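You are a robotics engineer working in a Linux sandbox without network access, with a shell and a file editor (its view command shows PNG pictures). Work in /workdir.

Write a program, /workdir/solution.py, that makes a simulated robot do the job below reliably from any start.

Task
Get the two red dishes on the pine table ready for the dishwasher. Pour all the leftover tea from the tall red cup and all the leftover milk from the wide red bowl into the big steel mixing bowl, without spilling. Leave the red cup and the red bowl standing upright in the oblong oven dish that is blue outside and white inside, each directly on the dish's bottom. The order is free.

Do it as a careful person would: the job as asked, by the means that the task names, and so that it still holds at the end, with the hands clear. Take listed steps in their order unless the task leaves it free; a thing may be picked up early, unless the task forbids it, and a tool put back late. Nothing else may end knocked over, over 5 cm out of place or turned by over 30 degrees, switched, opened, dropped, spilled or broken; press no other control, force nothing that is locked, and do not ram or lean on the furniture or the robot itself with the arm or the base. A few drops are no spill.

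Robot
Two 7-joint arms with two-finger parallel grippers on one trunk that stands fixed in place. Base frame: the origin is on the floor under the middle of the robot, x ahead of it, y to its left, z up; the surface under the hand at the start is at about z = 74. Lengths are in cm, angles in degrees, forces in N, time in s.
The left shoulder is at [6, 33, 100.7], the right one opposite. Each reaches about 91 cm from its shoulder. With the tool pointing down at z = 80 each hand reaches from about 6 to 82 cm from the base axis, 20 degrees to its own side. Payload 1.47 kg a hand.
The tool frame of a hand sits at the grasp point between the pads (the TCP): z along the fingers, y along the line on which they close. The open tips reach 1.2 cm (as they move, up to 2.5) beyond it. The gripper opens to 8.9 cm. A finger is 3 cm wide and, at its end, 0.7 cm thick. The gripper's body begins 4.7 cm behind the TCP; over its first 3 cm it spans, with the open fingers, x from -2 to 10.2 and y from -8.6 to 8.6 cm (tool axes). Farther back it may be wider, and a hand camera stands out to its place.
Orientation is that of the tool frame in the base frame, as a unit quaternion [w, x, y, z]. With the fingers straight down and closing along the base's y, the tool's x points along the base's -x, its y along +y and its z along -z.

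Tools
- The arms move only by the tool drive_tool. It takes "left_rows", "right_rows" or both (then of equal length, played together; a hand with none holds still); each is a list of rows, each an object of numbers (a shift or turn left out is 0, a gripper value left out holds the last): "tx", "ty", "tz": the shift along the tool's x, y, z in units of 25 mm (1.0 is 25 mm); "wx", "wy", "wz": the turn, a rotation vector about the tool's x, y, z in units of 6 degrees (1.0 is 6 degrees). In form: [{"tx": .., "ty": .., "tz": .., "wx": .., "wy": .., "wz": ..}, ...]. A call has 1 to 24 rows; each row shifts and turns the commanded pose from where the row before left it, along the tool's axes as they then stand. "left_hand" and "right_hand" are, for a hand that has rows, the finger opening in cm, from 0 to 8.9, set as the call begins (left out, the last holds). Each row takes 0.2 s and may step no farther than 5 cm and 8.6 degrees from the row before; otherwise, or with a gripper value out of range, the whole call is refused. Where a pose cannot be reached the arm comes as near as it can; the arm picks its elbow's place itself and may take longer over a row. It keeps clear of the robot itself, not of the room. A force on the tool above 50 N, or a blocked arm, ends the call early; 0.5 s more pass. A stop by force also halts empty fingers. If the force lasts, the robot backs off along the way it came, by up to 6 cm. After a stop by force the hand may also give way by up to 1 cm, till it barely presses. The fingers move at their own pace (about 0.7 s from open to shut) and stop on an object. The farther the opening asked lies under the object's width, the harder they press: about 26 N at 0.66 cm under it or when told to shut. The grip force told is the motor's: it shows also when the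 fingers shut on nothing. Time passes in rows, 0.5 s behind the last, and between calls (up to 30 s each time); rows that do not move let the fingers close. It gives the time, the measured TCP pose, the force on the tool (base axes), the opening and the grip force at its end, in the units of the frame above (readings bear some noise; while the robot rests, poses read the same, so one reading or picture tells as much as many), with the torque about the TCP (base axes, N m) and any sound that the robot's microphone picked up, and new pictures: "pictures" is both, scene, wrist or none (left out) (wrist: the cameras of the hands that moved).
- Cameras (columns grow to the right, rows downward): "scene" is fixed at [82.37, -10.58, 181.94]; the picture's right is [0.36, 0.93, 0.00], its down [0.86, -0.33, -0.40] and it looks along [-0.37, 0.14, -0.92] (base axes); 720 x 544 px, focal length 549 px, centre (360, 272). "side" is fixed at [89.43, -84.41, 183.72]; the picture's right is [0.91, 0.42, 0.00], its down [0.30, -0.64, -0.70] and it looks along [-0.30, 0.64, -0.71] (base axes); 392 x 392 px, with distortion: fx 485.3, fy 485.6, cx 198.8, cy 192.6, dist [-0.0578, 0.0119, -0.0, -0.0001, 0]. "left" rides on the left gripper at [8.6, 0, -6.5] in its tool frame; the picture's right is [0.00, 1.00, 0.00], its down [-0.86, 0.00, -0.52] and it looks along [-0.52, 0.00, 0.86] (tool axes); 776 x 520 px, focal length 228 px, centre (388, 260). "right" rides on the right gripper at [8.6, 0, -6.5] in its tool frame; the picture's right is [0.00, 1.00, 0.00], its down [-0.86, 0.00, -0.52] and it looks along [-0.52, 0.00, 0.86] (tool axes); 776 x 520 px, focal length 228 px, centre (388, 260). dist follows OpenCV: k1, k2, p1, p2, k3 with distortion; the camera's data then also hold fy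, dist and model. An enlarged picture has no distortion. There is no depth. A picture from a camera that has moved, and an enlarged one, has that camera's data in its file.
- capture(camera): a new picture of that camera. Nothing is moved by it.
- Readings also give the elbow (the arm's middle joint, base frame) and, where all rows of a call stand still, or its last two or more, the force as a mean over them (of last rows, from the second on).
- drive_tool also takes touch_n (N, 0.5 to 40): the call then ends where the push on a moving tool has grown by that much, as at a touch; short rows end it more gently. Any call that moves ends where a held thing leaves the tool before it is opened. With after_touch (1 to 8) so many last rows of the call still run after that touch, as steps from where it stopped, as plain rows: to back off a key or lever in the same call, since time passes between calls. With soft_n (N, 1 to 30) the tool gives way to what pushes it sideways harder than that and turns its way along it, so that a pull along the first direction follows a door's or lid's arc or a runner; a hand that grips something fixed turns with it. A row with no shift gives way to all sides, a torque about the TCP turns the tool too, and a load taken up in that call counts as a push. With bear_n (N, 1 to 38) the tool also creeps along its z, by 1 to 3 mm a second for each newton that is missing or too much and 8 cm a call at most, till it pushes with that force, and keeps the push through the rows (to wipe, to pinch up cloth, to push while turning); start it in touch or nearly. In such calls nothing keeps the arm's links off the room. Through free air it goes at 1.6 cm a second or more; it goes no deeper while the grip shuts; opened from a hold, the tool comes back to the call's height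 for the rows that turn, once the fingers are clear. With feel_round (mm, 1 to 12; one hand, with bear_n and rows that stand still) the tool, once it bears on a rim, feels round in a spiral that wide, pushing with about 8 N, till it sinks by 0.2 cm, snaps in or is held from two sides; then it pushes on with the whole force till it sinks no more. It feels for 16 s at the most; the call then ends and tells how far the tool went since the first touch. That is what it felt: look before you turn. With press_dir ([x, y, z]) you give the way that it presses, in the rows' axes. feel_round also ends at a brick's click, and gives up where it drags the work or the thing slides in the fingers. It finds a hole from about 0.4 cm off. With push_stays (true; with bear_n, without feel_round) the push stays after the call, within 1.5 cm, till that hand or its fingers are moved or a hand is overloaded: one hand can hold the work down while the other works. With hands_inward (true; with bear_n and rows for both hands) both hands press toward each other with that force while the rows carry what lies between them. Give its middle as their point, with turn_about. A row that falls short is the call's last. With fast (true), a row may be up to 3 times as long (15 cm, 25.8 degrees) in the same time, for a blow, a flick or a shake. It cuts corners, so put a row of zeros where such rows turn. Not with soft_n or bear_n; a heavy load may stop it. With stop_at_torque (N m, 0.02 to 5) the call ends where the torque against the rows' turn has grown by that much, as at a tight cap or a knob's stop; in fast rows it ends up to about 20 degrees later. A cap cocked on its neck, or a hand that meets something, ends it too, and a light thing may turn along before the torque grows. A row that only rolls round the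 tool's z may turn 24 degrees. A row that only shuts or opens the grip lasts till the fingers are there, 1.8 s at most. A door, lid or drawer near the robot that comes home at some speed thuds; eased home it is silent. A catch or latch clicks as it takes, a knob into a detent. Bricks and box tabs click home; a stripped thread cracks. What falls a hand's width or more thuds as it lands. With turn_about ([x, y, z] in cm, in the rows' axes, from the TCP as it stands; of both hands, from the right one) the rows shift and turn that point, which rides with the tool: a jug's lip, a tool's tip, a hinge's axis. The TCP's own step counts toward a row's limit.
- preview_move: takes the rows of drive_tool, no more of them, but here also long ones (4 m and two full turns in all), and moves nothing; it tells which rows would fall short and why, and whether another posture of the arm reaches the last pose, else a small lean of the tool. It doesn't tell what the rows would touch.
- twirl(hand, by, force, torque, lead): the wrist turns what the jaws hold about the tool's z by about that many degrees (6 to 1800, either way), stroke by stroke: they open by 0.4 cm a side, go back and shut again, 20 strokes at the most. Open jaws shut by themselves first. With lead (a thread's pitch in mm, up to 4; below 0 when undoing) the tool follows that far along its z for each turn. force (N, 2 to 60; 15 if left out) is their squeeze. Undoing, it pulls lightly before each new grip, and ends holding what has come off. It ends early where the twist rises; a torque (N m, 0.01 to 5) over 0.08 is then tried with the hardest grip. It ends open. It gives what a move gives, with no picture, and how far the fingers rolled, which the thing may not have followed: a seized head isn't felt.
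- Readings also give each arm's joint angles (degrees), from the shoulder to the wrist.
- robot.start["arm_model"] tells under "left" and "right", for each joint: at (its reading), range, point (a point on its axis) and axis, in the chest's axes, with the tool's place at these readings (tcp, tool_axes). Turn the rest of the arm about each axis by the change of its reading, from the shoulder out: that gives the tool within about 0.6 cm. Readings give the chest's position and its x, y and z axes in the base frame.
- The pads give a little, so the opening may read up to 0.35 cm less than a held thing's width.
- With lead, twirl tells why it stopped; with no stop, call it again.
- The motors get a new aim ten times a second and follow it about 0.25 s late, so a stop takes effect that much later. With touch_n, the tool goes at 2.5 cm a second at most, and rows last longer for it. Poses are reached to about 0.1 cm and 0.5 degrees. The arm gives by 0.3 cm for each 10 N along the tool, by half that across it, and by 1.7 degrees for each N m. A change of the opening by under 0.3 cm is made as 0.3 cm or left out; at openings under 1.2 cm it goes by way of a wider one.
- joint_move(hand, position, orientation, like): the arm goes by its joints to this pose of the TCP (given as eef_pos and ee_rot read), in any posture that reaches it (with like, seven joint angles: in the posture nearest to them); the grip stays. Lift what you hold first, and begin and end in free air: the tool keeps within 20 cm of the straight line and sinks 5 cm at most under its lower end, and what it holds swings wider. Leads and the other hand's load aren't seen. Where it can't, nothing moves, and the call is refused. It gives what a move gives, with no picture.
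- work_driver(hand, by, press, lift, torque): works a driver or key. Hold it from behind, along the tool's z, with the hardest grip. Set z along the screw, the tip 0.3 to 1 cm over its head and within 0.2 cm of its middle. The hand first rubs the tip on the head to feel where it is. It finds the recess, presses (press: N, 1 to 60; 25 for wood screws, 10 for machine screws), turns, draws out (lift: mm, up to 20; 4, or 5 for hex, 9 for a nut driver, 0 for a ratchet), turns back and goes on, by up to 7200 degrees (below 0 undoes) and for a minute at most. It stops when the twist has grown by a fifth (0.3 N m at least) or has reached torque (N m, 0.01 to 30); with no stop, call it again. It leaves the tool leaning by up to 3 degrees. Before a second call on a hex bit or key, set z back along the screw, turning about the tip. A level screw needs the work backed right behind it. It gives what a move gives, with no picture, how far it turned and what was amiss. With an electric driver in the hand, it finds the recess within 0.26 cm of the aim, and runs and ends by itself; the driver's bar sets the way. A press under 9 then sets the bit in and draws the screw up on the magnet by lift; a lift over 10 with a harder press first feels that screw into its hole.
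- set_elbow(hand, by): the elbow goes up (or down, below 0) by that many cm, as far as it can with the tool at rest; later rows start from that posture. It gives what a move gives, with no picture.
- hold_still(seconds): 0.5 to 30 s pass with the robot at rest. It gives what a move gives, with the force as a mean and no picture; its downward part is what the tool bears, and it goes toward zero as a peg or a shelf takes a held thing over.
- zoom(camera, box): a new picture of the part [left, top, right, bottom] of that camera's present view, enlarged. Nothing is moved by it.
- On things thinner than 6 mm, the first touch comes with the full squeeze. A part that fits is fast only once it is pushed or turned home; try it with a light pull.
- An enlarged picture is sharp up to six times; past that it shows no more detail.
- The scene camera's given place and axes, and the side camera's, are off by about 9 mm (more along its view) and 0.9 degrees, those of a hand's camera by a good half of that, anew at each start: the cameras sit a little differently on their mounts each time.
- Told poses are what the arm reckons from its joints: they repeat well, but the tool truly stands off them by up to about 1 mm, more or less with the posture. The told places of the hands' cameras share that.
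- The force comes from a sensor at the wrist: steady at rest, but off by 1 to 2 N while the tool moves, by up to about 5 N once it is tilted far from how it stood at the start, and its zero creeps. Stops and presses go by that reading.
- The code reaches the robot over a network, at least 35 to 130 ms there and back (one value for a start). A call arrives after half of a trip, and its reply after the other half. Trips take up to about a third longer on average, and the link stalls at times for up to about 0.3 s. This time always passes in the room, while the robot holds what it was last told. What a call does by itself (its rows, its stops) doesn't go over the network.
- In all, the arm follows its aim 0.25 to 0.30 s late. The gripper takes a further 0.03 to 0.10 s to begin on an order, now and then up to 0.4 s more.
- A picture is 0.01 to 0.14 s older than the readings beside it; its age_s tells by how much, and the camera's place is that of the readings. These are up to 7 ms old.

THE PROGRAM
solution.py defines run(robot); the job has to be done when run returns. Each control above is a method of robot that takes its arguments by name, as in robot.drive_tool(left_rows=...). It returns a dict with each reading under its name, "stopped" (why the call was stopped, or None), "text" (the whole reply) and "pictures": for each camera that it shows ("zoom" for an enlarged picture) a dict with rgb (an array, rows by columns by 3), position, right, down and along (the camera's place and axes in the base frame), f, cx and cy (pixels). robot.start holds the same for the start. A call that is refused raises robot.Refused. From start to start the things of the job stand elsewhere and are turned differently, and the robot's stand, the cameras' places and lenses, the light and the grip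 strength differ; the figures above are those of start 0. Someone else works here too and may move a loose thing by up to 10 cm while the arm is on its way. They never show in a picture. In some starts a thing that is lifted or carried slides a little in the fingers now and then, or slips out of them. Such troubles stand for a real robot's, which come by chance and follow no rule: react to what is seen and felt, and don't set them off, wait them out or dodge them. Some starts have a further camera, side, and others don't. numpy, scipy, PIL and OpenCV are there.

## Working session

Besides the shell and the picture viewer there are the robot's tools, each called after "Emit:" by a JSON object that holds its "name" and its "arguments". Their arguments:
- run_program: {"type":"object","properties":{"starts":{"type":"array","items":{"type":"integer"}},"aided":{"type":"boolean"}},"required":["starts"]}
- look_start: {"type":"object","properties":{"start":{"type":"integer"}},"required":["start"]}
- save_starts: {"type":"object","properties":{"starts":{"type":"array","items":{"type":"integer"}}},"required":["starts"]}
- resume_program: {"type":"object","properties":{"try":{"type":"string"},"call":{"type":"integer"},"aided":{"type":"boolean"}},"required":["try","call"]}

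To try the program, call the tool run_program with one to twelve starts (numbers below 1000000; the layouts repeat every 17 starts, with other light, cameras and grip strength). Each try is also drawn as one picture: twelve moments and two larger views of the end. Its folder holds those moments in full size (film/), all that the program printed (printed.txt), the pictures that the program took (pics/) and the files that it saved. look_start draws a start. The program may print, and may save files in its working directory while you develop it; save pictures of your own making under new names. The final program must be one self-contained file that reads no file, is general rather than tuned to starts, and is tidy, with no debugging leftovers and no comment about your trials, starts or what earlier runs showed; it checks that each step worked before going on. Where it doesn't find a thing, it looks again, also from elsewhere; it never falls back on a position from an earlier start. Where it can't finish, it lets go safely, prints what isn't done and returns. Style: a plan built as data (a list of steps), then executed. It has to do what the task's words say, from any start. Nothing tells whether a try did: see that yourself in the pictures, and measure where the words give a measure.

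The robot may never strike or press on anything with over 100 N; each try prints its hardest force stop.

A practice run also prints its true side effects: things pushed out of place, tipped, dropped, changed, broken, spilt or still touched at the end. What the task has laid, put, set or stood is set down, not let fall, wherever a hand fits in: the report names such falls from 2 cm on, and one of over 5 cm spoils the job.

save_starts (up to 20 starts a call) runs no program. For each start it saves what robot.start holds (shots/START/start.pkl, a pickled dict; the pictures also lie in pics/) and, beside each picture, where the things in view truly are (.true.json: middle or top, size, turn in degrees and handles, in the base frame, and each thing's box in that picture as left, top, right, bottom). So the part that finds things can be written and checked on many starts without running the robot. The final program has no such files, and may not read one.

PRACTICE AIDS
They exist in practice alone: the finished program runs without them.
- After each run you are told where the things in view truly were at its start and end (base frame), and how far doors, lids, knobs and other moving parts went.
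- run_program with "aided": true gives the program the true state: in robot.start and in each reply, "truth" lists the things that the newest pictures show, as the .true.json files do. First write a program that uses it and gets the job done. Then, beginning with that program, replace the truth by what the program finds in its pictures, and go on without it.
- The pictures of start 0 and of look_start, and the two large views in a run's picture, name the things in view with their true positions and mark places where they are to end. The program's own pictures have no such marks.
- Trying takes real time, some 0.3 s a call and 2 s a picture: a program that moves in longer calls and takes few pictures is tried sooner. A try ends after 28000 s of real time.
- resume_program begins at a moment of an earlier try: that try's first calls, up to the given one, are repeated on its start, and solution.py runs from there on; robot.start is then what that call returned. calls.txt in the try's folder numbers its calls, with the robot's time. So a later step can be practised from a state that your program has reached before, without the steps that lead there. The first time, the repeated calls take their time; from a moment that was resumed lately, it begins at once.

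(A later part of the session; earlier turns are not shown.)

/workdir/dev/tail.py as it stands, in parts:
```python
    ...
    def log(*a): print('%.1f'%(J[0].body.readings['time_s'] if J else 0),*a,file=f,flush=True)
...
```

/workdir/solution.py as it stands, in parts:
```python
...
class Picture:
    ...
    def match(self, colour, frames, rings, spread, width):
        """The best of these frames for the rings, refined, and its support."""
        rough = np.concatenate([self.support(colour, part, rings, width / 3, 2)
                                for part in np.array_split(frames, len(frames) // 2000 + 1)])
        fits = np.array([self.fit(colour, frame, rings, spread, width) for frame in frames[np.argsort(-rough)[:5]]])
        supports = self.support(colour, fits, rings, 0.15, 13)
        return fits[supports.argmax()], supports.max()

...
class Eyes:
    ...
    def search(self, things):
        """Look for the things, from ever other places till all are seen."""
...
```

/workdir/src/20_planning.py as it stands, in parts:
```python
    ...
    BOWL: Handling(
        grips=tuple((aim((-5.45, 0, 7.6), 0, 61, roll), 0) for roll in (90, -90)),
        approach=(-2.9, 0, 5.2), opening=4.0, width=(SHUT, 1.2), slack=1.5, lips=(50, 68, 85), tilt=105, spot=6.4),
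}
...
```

```bash
cd /workdir && cat runs/009_start1/log.txt | cut -c1-170 | sed 's/np.float64//g'
```

```text
0.0   see scene steel bowl 0.86 [71.6 -5.9] err [-0.4 -0.4]
0.0   see scene oven dish 0.77 [34.  20.6] err [-0.2  0.1]
0.0   see scene red bowl 0.80 [60.  22.6] err [-0.1 -0.3]
0.0   see scene red cup 0.93 [ 36.4 -24.9] err [-0.5 -0. ]
0.0 clutter [[22.125, -50.625, 4.651650429449553], [66.00581395348837, 36.51162790697674, 7.2847845821796025], [82.54166666666667, 25.694444444444443, 7.000482229831856]]
0.0   see scene red bowl 0.79 [59.9 22.6] err [-0.2 -0.3]
0.0   see scene oven dish 0.78 [34.  20.6] err [-0.2  0.1]
0.0   see scene steel bowl 0.86 [71.6 -5.9] err [-0.4 -0.4]
0.0 plan left red bowl [3.6 3.6 3.6 3.6] pitch 61
0.0 plan right red bowl [3.2 3.3 3.3 3.3] pitch 61
17.9 joint l [ 26.5  68.5 112.7] F [-0.3 -0.2 -0.2] gap 8.89  [-58. -12.  -2. 103.  -0.  89.   0.]
22.3 joint r [ 57.9  14.5 103. ] F [0.  0.1 0.2] gap 8.89  [37. 29.  1. 77. 22. 53. 42.]
24.0 drive r [ 57.9  14.5 103. ] F [0.1 0.2 0.1] gap 4.0  
24.0   see scene steel bowl 0.86 [71.6 -5.9] err [-0.4 -0.4]
24.0   see scene oven dish 0.69 [34.  20.2] err [-0.2 -0.3]
24.0   see scene red cup 0.93 [ 36.4 -24.9] err [-0.5 -0. ]
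24.0   see right red bowl 0.90 [60.2 22.8] err [ 0.1 -0.1]
27.8 drive r [58.1 14.7 86.8] F [-0.1  0.3  0.3] gap 4.0  
27.8   see right red bowl 0.69 [60.1 22.6] err [ 0.  -0.3]
29.6 drive r [58.9 17.4 81.6] F [0.1 0.3 0.1] gap 4.0  
29.6   see right red bowl 0.48 [60.1 22.4] err [-0.  -0.5]
31.3 drive r [58.9 17.4 81.5] F [-0.1  0.3  0. ] gap 0.55  
34.1 drive r [58.8 17.3 98.8] F [ 0.1  0.2 -1.2] gap 0.53  
34.1   held red bowl 0.68 slid [-0.1  0.   0.4] lean 2 z 91.0 err [ 0.   0.  -0.1] 3
39.0 drive r [ 61.3 -10.5  99. ] F [ 0.   0.2 -1.1] gap 0.53  
39.0   see scene steel bowl 0.78 [71.5 -6. ] err [-0.5 -0.5]
39.0   see scene oven dish 0.74 [34.  20.6] err [-0.2  0.1]
39.0   see scene red cup 0.00 [ 36.4 -24.9] err [-0.5 -0. ]
39.0   see side red cup 0.94 [ 36.9 -24.4] err [-0.   0.5]
39.0   held red bowl 0.70 slid [-0.2 -0.   0.5] lean 1 z 91.0 err [-0.   0.  -0.3] 0
45.5 drive r [62.4 -0.6 97.8] F [-0.2  0.3 -1. ] gap 0.53  
46.5 drive r [62.9  0.1 97.8] F [ 0.1 -0.2 -1.2] gap 0.53  
46.5   held red bowl 0.75 slid [-0.1  0.   0.5] lean 32 z 89.9 err [-0.1  0.  -0.2] 32
51.1 drive r [66.3 -1.2 96.3] F [ 0.   0.2 -0.6] gap 0.53  
51.1   held red bowl 0.71 slid [-0.1 -0.   0.5] lean 73 z 92.0 err [ 0.1  0.2 -0.1] 73
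54.4 drive r [66.4 -5.5 99.2] F [ 0.   0.1 -0.6] gap 0.53  
54.4   held red bowl 0.73 slid [-0.1  0.   0.4] lean 105 z 99.2 err [-0.   0.1 -0.1] 105
55.5 drive r [66.4 -5.4 99.1] F [ 0.   0.1 -0.5] gap 0.53  
55.5   held red bowl 0.74 slid [-0.2  0.   0.5] lean 105 z 99.2 err [0.  0.1 0. ] 105
59.2   held red bowl 0.77 slid [-0.2  0.   0.5] lean 105 z 99.2 err [0.  0.2 0. ] 105
64.9 drive r [60.6 -4.7 97.4] F [ 0.   0.4 -0.5] gap 0.53  
67.1 drive r [ 61.4 -10.4  99.1] F [-0.1  0.2 -0.6] gap 0.44  
67.1   held red bowl 0.68 slid [-0.5 -0.   1.2] lean 1 z 90.2 err [ 0.   0.  -0.2] 2
72.5 drive r [35.9 21.2 99.8] F [ 0.   0.1 -0.5] gap 0.44  
72.5   see scene steel bowl 0.85 [71.6 -5.9] err [-0.4 -0.4]
72.5   see scene oven dish 0.63 [33.9 20.7] err [-0.3  0.2]
72.5   see scene red cup 0.93 [ 36.4 -24.9] err [-0.5 -0. ]
72.5   see side oven dish 0.80 [34.  21.2] err [-0.2  0.7]
72.5   held red bowl 0.77 slid [-0.8  0.   1.7] lean 0 z 90.4 err [ 0.   0.  -0.1] 1
79.8 drive r [36.  21.  85.2] F [ 0.1  0.2 -0.4] gap 0.44  
83.5 drive r [36.  21.  83.8] F [-0.1  0.6  0.7] gap 0.44 stopped in row 15 (right hand): the force on the tool changed by as much as was asked; the commanded pose now li
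83.5   held red bowl 0.77 slid [-0.8  0.1  1.7] lean 0 z 74.4 err [ 0.  -0.  -0.2] 0
85.2 drive r [36.  21.  83.8] F [-0.3  0.4  0.3] gap 4.0  
88.4 drive r [ 36.8  18.2 103. ] F [-0.3  0.1 -0.1] gap 4.0  
88.4   see right red bowl 0.86 [34.6 27.1] err [ 0.1 -0. ]
88.4   see scene red cup 0.93 [ 36.4 -24.9] err [-0.5 -0. ]
88.4   see scene oven dish 0.65 [33.9 20.7] err [-0.3  0.2]
88.4   see scene steel bowl 0.86 [71.6 -5.9] err [-0.4 -0.4]
88.4 plan left red cup [4.7 4.7 4.8 4.8] pitch 22
88.4 plan right red cup [4.3 4.4 4.4 4.4] pitch 22
100.6 joint r [ 38.3 -32.  103. ] F [ 0.   0.3 -0.1] gap 4.0  [ -16.    1.  -15.  122.   44.  111. -142.]
102.1 drive r [ 38.3 -31.9 103. ] F [-0.2  0.3  0. ] gap 8.89  
102.1   see scene steel bowl 0.85 [71.6 -5.9] err [-0.4 -0.4]
102.1   see scene oven dish 0.70 [33.9 20.7] err [-0.3  0.2]
102.1   see scene red bowl 0.78 [34.6 26.8] err [ 0.1 -0.3]
102.1   see right red cup 0.93 [ 36.8 -24.7] err [-0.1  0.2]
105.6 drive r [ 38.7 -31.8  87.7] F [-0.1  0.1  0.1] gap 8.89  
105.6   see right red cup 0.94 [ 36.8 -24.8] err [-0.1  0.1]
107.7 drive r [ 37.  -25.7  84.2] F [-0.3  0.   0.1] gap 8.89  
107.7   see right red cup 0.88 [ 36.8 -24.9] err [-0.1 -0. ]
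109.4 drive r [ 37.  -25.7  84.2] F [0.  0.1 0.1] gap 6.93  
112.3 drive r [ 37.1 -25.5 101.2] F [-0.3  0.1 -1.6] gap 7.04  
112.3   held red cup 0.84 slid [ 0.  -0.   3.8] lean 1 z 87.2 err [-0.1 -0.1  0.1] 2
114.1   held red cup 0.83 slid [ 0.  -0.   3.8] lean 1 z 87.2 err [-0.  -0.1  0.1] 2
119.8 drive r [ 37.  -25.5  89.2] F [-0.3  0.  -1.5] gap 7.04  
122.7 drive r [ 37.  -25.6  88.2] F [-0.4  0.3  0.3] gap 7.04 stopped in row 12 (right hand): the force on the tool changed by as much as was asked; the commanded pose no
122.7   held red cup 0.82 slid [ 0.  -0.   3.8] lean 0 z 74.1 err [-0.1 -0.1  0. ] 2
124.2 drive r [ 37.  -25.6  88.2] F [-0.3  0.3  0.2] gap 8.89  
127.4 drive r [ 38.7 -31.9 103. ] F [-0.3  0.2 -0.2] gap 8.89  
127.4   see scene red cup 0.92 [ 36.4 -24.5] err [-0.5 -0. ]
127.4   see scene oven dish 0.70 [33.9 20.6] err [-0.3  0.1]
127.4   see scene steel bowl 0.86 [71.6 -5.9] err [-0.4 -0.4]
127.4 plan left red cup [4.7 4.7 4.8 4.8] pitch 22
127.4 plan right red cup [4.3 4.4 4.4 4.4] pitch 22
136.9 joint r [ 38.4 -31.6 103. ] F [-0.2  0.1  0. ] gap 8.89  [ -18.    1.  -13.  122.   44.  111. -142.]
138.0 drive r [ 38.4 -31.6 103. ] F [-0.1  0.   0. ] gap 8.89  
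138.0   see scene steel bowl 0.85 [71.6 -5.9] err [-0.4 -0.4]
138.0   see scene oven dish 0.70 [33.9 20.7] err [-0.3  0.2]
138.0   see scene red bowl 0.78 [34.6 26.8] err [ 0.1 -0.3]
138.0   see right red cup 0.92 [ 36.8 -24.3] err [-0.1  0.2]
141.6 drive r [ 38.8 -31.4  87.7] F [-0.5  0.2 -0.1] gap 8.89  
141.6   see right red cup 0.96 [ 36.9 -24.4] err [-0.   0.1]
143.7 drive r [ 37.1 -25.2  84.3] F [-0.2  0.2  0.1] gap 8.89  
143.7   see right red cup 0.90 [ 36.9 -24.5] err [-0.  0.]
145.4 drive r [ 37.1 -25.2  84.3] F [0.  0.2 0.1] gap 6.8  
148.5 drive r [ 37.  -25.2 101.2] F [-0.3  0.  -1.4] gap 6.8  
148.5   held red cup 0.93 slid [-0.  -0.1  0.1] lean 1 z 90.9 err [-0.  -0.1  0. ] 1
153.7 drive r [ 66.3  -5.4 101.3] F [-0.2  0.3 -1.8] gap 6.8  
153.7   see scene steel bowl 0.82 [71.5 -5.9] err [-0.5 -0.4]
153.7   see scene oven dish 0.70 [33.9 20.6] err [-0.3  0.1]
153.7   see scene red bowl 0.78 [34.6 26.8] err [ 0.1 -0.3]
153.7   held red cup 0.93 slid [ 0.  -0.1  0.1] lean 1 z 91.1 err [-0.1  0.  -0. ] 0
157.8 drive r [65.  -3.5 98.7] F [ 0.2  0.4 -1.4] gap 6.8  
157.8   held red cup 0.91 slid [-0.  -0.1  0.2] lean 31 z 89.7 err [ 0.   0.2 -0.1] 31
162.2 drive r [66.2 -1.8 94.3] F [ 0.   0.3 -1.7] gap 6.8  
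162.2   held red cup 0.90 slid [-0.   0.   0.2] lean 74 z 91.2 err [-0.   0.1 -0. ] 74
166.2 drive r [68.7 -3.3 95.7] F [-0.1  0.3 -0.6] gap 6.8  
166.2   held red cup 0.97 slid [-0.   0.   0.1] lean 115 z 99.9 err [-0.1  0.   0. ] 115
167.2 drive r [68.7 -3.4 95.6] F [ 0.1  0.3 -0.5] gap 6.8  
167.2   held red cup 0.96 slid [-0.   0.   0.2] lean 115 z 99.7 err [-0.  0. -0.] 115
171.1   held red cup 0.96 slid [-0.   0.   0.2] lean 115 z 99.7 err [-0.   0.1 -0. ] 115
176.7 drive r [ 66.2  -5.5 101.3] F [ 0.1  0.3 -0.4] gap 6.8  
176.7   held red cup 0.93 slid [ 0.  -0.1  0. ] lean 0 z 91.1 err [-0.1  0.1 -0. ] 0
181.5 drive r [ 36.2  12.5 101.1] F [-0.2  0.3 -0.4] gap 6.8  
181.5   see scene steel bowl 0.85 [71.6 -5.9] err [-0.4 -0.4]
181.5   see scene oven dish 0.59 [34.  20.5] err [-0.2  0. ]
181.5   see scene red bowl 0.84 [34.6 27.2] err [0.1 0.1]
181.5   see side oven dish 0.38 [33.9 21.1] err [-0.3  0.6]
181.5   held red cup 0.95 slid [ 0.  -0.   0.1] lean 1 z 90.9 err [-0.1 -0.  -0. ] 1
189.0 drive r [36.2 12.5 86.1] F [-0.3  0.4 -0.4] gap 6.8  
192.2 drive r [36.3 12.5 84.8] F [-0.3  0.4  0.1] gap 6.8 stopped in row 13 (right hand): the force on the tool changed by as much as was asked; the commanded pose now li
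192.2   held red cup 0.73 slid [ 0.2 -0.1 -0.1] lean 2 z 74.6 err [-0.1  0.  -0.1] 2
193.7 drive r [36.3 12.5 84.8] F [-0.3  0.3  0.3] gap 8.89  
197.3 drive r [ 39.   7. 103.] F [-0.3  0.3  0.1] gap 8.89  
197.3   see right red cup 0.82 [35.7 13.4] err [-0.2  0.1]
201.5 joint r [ 26.6 -68.5 112.7] F [-0.3  0.5  0.2] gap 8.89  [-56. -12.  -3. 104.  -1.  88.   1.]
201.5   see scene oven dish 0.64 [33.9 20.7] err [-0.3  0.2]
201.5   see scene red cup 0.95 [35.7 13.1] err [-0.2 -0.2]
201.5   see scene red bowl 0.74 [34.7 26.8] err [ 0.2 -0.3]
201.5   see side oven dish 0.69 [33.9 21. ] err [-0.3  0.5]
```

View /workdir/runs/009_start1/film.png

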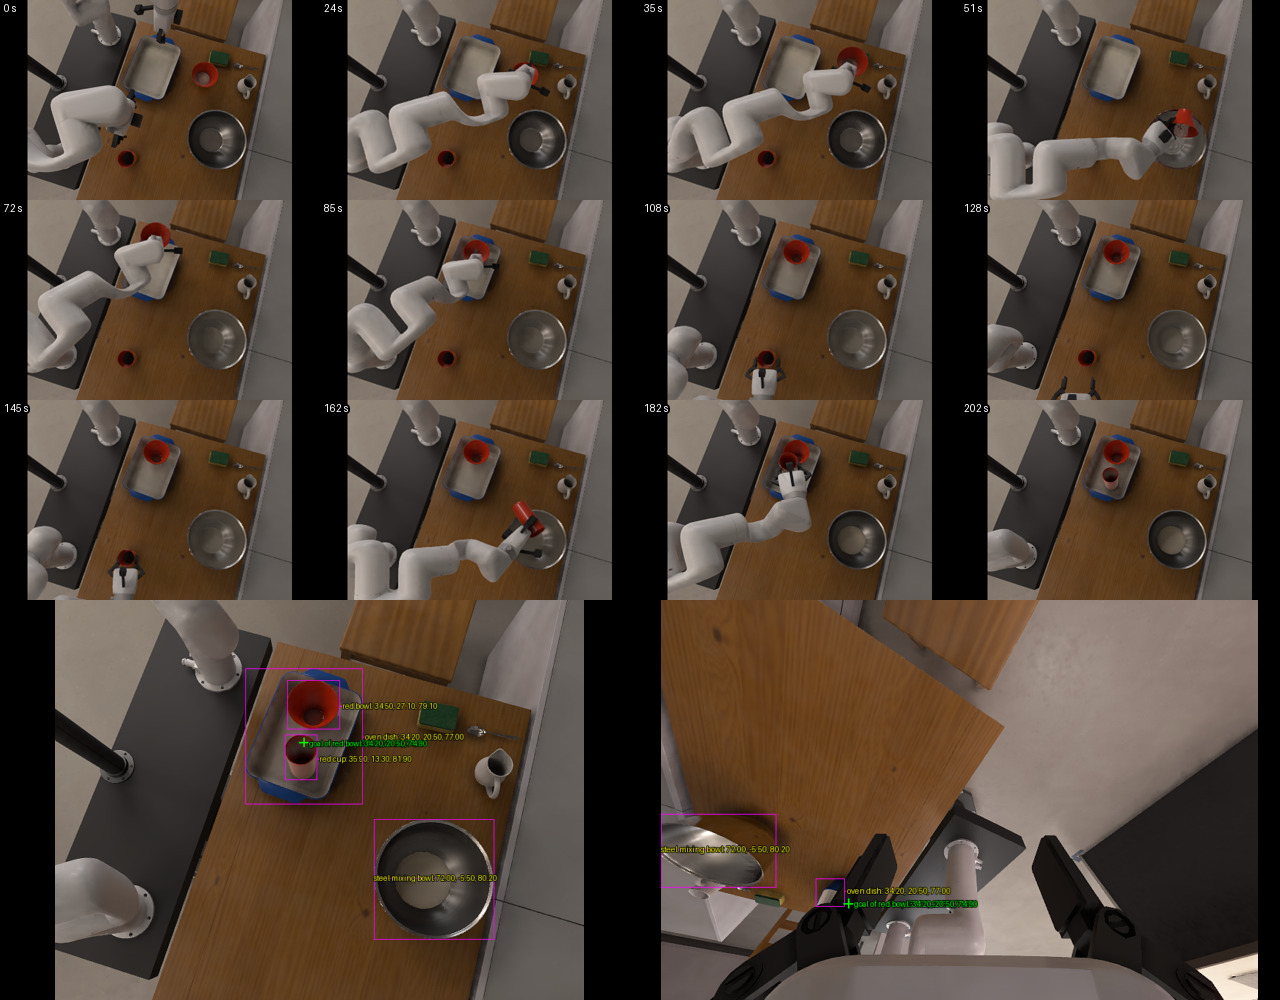

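```bash
cd /workdir && sed -i 's/aim((-5.45, 0, 7.6), 0, 61, roll)/aim((-5.12, 0, 7.0), 0, 62, roll)/; s/approach=(-2.9, 0, 5.2)/approach=(-3.1, 0, 5.8)/; s/slack=1.5/slack=1.8/' src/20_planning.py && cat src/*.py dev/tail.py > solution.py && cat > dev/s.py <<'EOF'
import sys,re,numpy as np
for d in sys.argv[1:]:
    L=open(d+'/log.txt').read().split('\n'); ev=[]; worst={}; sl={}; plans=[]; lows=[]
    for l in L:
        if any(k in l for k in('TRUEMOVE','REFUSED','PREVIEW','SOUND')) or ('drive' in l or 'joint' in l) and re.search(r'gap [-\d.]+ [a-z]',l) and 'changed by as much' not in l: ev.append(l[:200])
        m=re.match(r'\S+ +see (\w+) (\w+ \w+) ([-\d.]+) \[.*?\] err \[(.*?)\]',l)
        if m:
            e=np.hypot(*map(float,m[4].split())); s=float(m[3]); k=('F' if m[1] in('scene','side') else 'W')+m[2].split()[-1][0]+m[2][0]
            if s>=.45: worst[k]=max(worst.get(k,0),e)
            if k[0]=='W' and s<.5: lows.append(f'{l.split()[0]}:{k}{s}')
        m=re.match(r'(\S+) +held red (\w+) ([\d.]+) slid \[(.*?)\].*err \[(.*?)\]',l)
        if m:
            sl.setdefault(m[2],[]).append(float(m[4].split()[2])); worst['H'+m[2][0]]=max(worst.get('H'+m[2][0],0),np.linalg.norm(list(map(float,m[5].split()))))
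            if float(m[3])<.45: lows.append(f'{m[1]}:H{m[3]}')
        m=re.match(r'\S+ plan (\w)\w+ red (\w+) \[ *([\d.]*).*\] *(pitch \d+)?',l)
        if m: plans.append(f"{m[2][0]}{m[1]}{m[3] or '-'}"+('' if (m[4] or '61')[-2:] in('22','61','62') else m[4]))
    print(d[5:],' '.join(plans),'|',' '.join(f'{k}{v:.1f}' for k,v in sorted(worst.items())),'| slid',{k:(min(v),max(v)) for k,v in sl.items()},'low',lows)
    for e in ev: print('      ',e)
EOF
```

```text
(no output)
```

Emit:
{"name": "run_program", "arguments": {"starts": [9,10,11,12,13,14,15,16,17,18,19,20], "aided": true}}

```text
start 9: the program ran to its end; ended at 160 s after 87 calls; force stops 0; side effects: none; picture: runs/010_start9/film.png
truly, at the start (base frame, cm): red cup middle [39.1, -38.7, 81.3], turned 150.0 degrees; steel mixing bowl middle [78.4, -20.8, 80.2], turned 173.0 degrees; oven dish middle [44.9, -15.6, 77.0], turned 1.0 degrees; red bowl middle [44.6, 16.1, 78.5], turned 87.0 degrees
truly, at the end (base frame, cm): red cup middle [37.5, -18.1, 81.9], turned 176.0 degrees; steel mixing bowl middle [78.4, -20.8, 80.2], turned 173.0 degrees; oven dish middle [44.9, -15.6, 77.0], turned 1.0 degrees; red bowl middle [51.5, -12.8, 79.1], turned 78.0 degrees
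all done

start 10: the program ran to its end; ended at 152 s after 89 calls; force stops 0; side effects: none; picture: runs/010_start10/film.png
truly, at the start (base frame, cm): red cup middle [56.5, -43.2, 81.3], turned 173.0 degrees; steel mixing bowl middle [77.6, -18.4, 80.2], turned -89.0 degrees; oven dish middle [35.5, -16.0, 77.0], turned -90.0 degrees; red bowl middle [56.1, -3.6, 78.5], turned -176.0 degrees
truly, at the end (base frame, cm): red cup middle [38.6, -22.9, 81.9], turned -119.0 degrees; steel mixing bowl middle [77.6, -18.4, 80.2], turned -89.0 degrees; oven dish middle [35.5, -16.0, 77.0], turned -90.0 degrees; red bowl middle [35.8, -9.4, 79.1], turned -101.0 degrees
all done

start 11: the program ran to its end; ended at 151 s after 89 calls; force stops 0; side effects: none; picture: runs/010_start11/film.png
truly, at the start (base frame, cm): red cup middle [75.7, -33.2, 81.3], turned 110.0 degrees; steel mixing bowl middle [81.3, -11.7, 80.2], turned 4.0 degrees; oven dish middle [43.2, -4.4, 77.0], turned -82.0 degrees; red bowl middle [64.4, 29.0, 78.5], turned 118.0 degrees
truly, at the end (base frame, cm): red cup middle [44.0, -10.6, 81.9], turned -180.0 degrees; steel mixing bowl middle [81.3, -11.7, 80.2], turned 4.0 degrees; oven dish middle [43.2, -4.4, 77.0], turned -82.0 degrees; red bowl middle [42.8, 3.0, 79.1], turned 86.0 degrees
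all done

start 12: the program ran to its end; ended at 167 s after 86 calls; force stops 0; side effects: none; picture: runs/010_start12/film.png
truly, at the start (base frame, cm): red cup middle [38.1, -43.0, 81.3], turned -78.0 degrees; steel mixing bowl middle [73.8, -21.3, 80.2], turned 9.0 degrees; oven dish middle [30.5, -16.3, 77.0], turned -90.0 degrees; red bowl middle [47.4, 13.4, 78.5], turned -14.0 degrees
truly, at the end (base frame, cm): red cup middle [32.9, -24.1, 81.9], turned -17.0 degrees; steel mixing bowl middle [73.8, -21.3, 80.2], turned 9.0 degrees; oven dish middle [30.5, -16.3, 77.0], turned -90.0 degrees; red bowl middle [30.3, -10.6, 79.1], turned 31.0 degrees
all done

start 13: the program ran to its end; ended at 156 s after 87 calls; force stops 0; side effects: none; picture: runs/010_start13/film.png
truly, at the start (base frame, cm): red cup middle [57.6, -36.5, 81.3], turned -119.0 degrees; steel mixing bowl middle [76.2, -11.1, 80.2], turned -92.0 degrees; oven dish middle [30.5, -6.8, 77.0], turned -90.0 degrees; red bowl middle [56.1, 13.0, 78.5], turned 133.0 degrees
truly, at the end (base frame, cm): red cup middle [33.1, -14.1, 81.9], turned -45.0 degrees; steel mixing bowl middle [76.2, -11.1, 80.2], turned -92.0 degrees; oven dish middle [30.5, -6.8, 77.0], turned -90.0 degrees; red bowl middle [30.8, -0.5, 79.1], turned 178.0 degrees
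all done

start 14: the program ran to its end; ended at 164 s after 87 calls; force stops 0; side effects: none; picture: runs/010_start14/film.png
truly, at the start (base frame, cm): red cup middle [68.8, -34.4, 81.3], turned -150.0 degrees; steel mixing bowl middle [80.4, -13.2, 80.2], turned -86.0 degrees; oven dish middle [34.4, -27.1, 77.0], turned 74.0 degrees; red bowl middle [47.9, 25.1, 78.5], turned 165.0 degrees
truly, at the end (base frame, cm): red cup middle [34.3, -34.7, 81.9], turned -129.0 degrees; steel mixing bowl middle [80.4, -13.2, 80.2], turned -86.0 degrees; oven dish middle [34.4, -27.1, 77.0], turned 74.0 degrees; red bowl middle [35.8, -20.6, 79.1], turned -174.0 degrees
all done

start 15: the program ran to its end; ended at 159 s after 87 calls; force stops 0; side effects: none; picture: runs/010_start15/film.png
truly, at the start (base frame, cm): red cup middle [49.0, -30.3, 81.3], turned -64.0 degrees; steel mixing bowl middle [66.5, -9.1, 80.2], turned 87.0 degrees; oven dish middle [29.5, -12.7, 77.0], turned 83.0 degrees; red bowl middle [65.5, 15.5, 78.5], turned 91.0 degrees
truly, at the end (base frame, cm): red cup middle [27.9, -20.3, 81.9], turned -122.0 degrees; steel mixing bowl middle [66.5, -9.1, 80.2], turned 87.0 degrees; oven dish middle [29.5, -12.7, 77.0], turned 83.0 degrees; red bowl middle [30.8, -6.0, 79.1], turned 113.0 degrees
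all done

start 16: the program ran to its end; ended at 163 s after 89 calls; force stops 0; side effects: none; picture: runs/010_start16/film.png
truly, at the start (base frame, cm): red cup middle [51.4, -22.6, 81.3], turned 101.0 degrees; steel mixing bowl middle [73.1, -19.2, 80.2], turned 96.0 degrees; oven dish middle [30.5, -8.9, 77.0], turned -90.0 degrees; red bowl middle [54.9, 8.5, 78.5], turned -9.0 degrees
truly, at the end (base frame, cm): red cup middle [32.9, -16.1, 81.9], turned 149.0 degrees; steel mixing bowl middle [73.1, -19.2, 80.2], turned 96.0 degrees; oven dish middle [30.5, -8.9, 77.0], turned -90.0 degrees; red bowl middle [30.2, -2.6, 79.1], turned 35.0 degrees
all done

start 17: the program ran to its end; ended at 158 s after 87 calls; force stops 0; side effects: none; picture: runs/010_start17/film.png
truly, at the start (base frame, cm): red cup middle [61.9, -27.2, 81.3], turned 53.0 degrees; steel mixing bowl middle [73.0, -4.4, 80.2], turned 103.0 degrees; oven dish middle [32.4, -2.4, 77.0], turned 93.0 degrees; red bowl middle [71.9, 20.6, 78.5], turned -98.0 degrees
truly, at the end (base frame, cm): red cup middle [32.1, -10.2, 81.9], turned 140.0 degrees; steel mixing bowl middle [73.0, -4.4, 80.2], turned 103.0 degrees; oven dish middle [32.4, -2.4, 77.0], turned 93.0 degrees; red bowl middle [31.6, 3.4, 79.1], turned -52.0 degrees
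all done

start 18: the program ran to its end; ended at 155 s after 86 calls; force stops 0; side effects: none; picture: runs/010_start18/film.png
truly, at the start (base frame, cm): red cup middle [36.9, -24.9, 81.3], turned -83.0 degrees; steel mixing bowl middle [72.0, -5.5, 80.2], turned -131.0 degrees; oven dish middle [34.2, 20.5, 77.0], turned -94.0 degrees; red bowl middle [60.1, 22.9, 78.5], turned -7.0 degrees
truly, at the end (base frame, cm): red cup middle [32.8, 13.1, 81.9], turned -60.0 degrees; steel mixing bowl middle [72.0, -5.5, 80.2], turned -131.0 degrees; oven dish middle [34.2, 20.5, 77.0], turned -94.0 degrees; red bowl middle [33.8, 26.7, 79.1], turned 18.0 degrees
all done

start 19: the program ran to its end; ended at 159 s after 86 calls; force stops 0; side effects: none; picture: runs/010_start19/film.png
truly, at the start (base frame, cm): red cup middle [49.7, -21.7, 81.3], turned 5.0 degrees; steel mixing bowl middle [74.0, -27.0, 80.2], turned -110.0 degrees; oven dish middle [31.8, 3.7, 77.0], turned -100.0 degrees; red bowl middle [62.0, 6.4, 78.5], turned 9.0 degrees
truly, at the end (base frame, cm): red cup middle [32.7, -4.2, 81.9], turned 66.0 degrees; steel mixing bowl middle [74.0, -27.0, 80.2], turned -110.0 degrees; oven dish middle [31.8, 3.7, 77.0], turned -100.0 degrees; red bowl middle [32.9, 9.9, 79.1], turned 46.0 degrees
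all done

start 20: the program ran to its end; ended at 163 s after 91 calls; force stops 0; side effects: none; picture: runs/010_start20/film.png
truly, at the start (base frame, cm): red cup middle [34.1, -40.5, 81.3], turned 22.0 degrees; steel mixing bowl middle [71.5, -26.6, 80.2], turned -74.0 degrees; oven dish middle [34.5, 7.9, 77.0], turned 161.0 degrees; red bowl middle [63.2, 0.8, 78.5], turned 91.0 degrees
truly, at the end (base frame, cm): red cup middle [28.0, 10.6, 81.9], turned 72.0 degrees; steel mixing bowl middle [71.5, -26.6, 80.2], turned -74.0 degrees; oven dish middle [34.5, 7.9, 77.0], turned 161.0 degrees; red bowl middle [41.9, 8.5, 79.1], turned 101.0 degrees
all done
```

```bash
cd /workdir && python dev/s.py $(ls -d runs/010_* | sort -V)
```

```text
010_start9 bl- br3.5 cl9.8 cr5. | Fbr0.5 Fbs0.3 Fcr0.4 Fdo0.3 Hb0.3 Hc0.2 Wbr0.7 Wcr0.2 | slid {'bowl': (0.3, 0.4), 'cup': (-0.1, 0.1)} low []
010_start10 bl7.7 br3.7 cl- cr4.1 | Fbr0.7 Fbs0.4 Fcr0.6 Fdo0.8 Hb0.4 Hc0.2 Wbr0.5 Wcr0.2 | slid {'bowl': (0.1, 0.5), 'cup': (0.0, 0.1)} low ['26.3:Wbr0.46']
010_start11 bl6.9 br- cl- cr3.1 | Fbr1.0 Fbs0.3 Fcr0.9 Fdo1.0 Hb0.4 Hc0.2 Wbr0.5 Wcr0.4 | slid {'bowl': (0.2, 1.3), 'cup': (0.0, 0.1)} low ['23.3:Wbr0.41']
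010_start12 bl7.1 br3.5 cl8.7pitch 35 cr5.5 | Fbr0.4 Fbs0.5 Fcr0.6 Fdo0.7 Hb0.4 Hc0.2 Wbr0.7 Wcr0.4 | slid {'bowl': (0.2, 0.5), 'cup': (-0.0, 0.1)} low []
010_start13 bl5. br3.3 cl9.7pitch 35 cr4. | Fbr0.6 Fbs0.6 Fcr0.5 Fdo0.6 Hb0.4 Hc0.2 Wbr0.3 Wcr0.2 | slid {'bowl': (0.1, 1.0), 'cup': (-0.6, 0.1)} low []
010_start14 bl7.1 br3.5 cl- cr5.4 | Fbr1.1 Fbs0.6 Fcr0.5 Fdo0.6 Hb0.4 Hc0.2 Wbr0.7 Wcr0.1 | slid {'bowl': (0.2, 0.7), 'cup': (-0.4, 0.1)} low []
010_start15 bl3.9 br3.9 cl5.1pitch 35 cr5.2 | Fbr0.4 Fbs0.2 Fcr0.1 Fdo0.4 Hb0.4 Hc0.5 Wbr0.4 Wcr0.2 | slid {'bowl': (0.2, 1.0), 'cup': (-0.1, 0.1)} low []
010_start16 bl5.7 br3.4 cl5.7 cr4.5 | Fbr0.5 Fbs0.6 Fcr0.2 Fdo0.2 Hb0.4 Hc0.3 Wbr0.5 Wcr0.2 | slid {'bowl': (0.2, 1.6), 'cup': (-0.2, -0.1)} low []
010_start17 bl3.7 br7.5 cl5.4 cr3.6 | Fbr0.7 Fbs0.8 Fcr0.9 Fdo0.9 Hb0.4 Hc0.3 Wbr0.4 Wcr0.4 | slid {'bowl': (0.0, 0.4), 'cup': (1.2, 1.7)} low []
010_start18 bl3.7 br3.3 cl4.8 cr4.4 | Fbr0.7 Fbs0.7 Fcr1.1 Fdo1.1 Hb0.6 Hc0.3 Wbr0.8 Wcr0.4 | slid {'bowl': (0.1, 0.5), 'cup': (-0.3, 0.2)} low []
010_start19 bl- br3.3 cl9.4 cr3.6 | Fbr0.7 Fbs0.8 Fcr0.6 Fdo0.4 Hb0.3 Hc0.2 Wbr0.5 Wcr0.1 | slid {'bowl': (0.2, 0.4), 'cup': (0.0, 0.1)} low []
010_start20 bl8.7 br3.5 cl8.8 cr6.3 | Fbr0.9 Fbs1.0 Fcr0.5 Fdo0.5 Hb0.4 Hc0.2 Wbr0.9 Wcr0.1 | slid {'bowl': (0.3, 1.1), 'cup': (-0.7, 0.1)} low ['27.3:Wbr0.48']
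```

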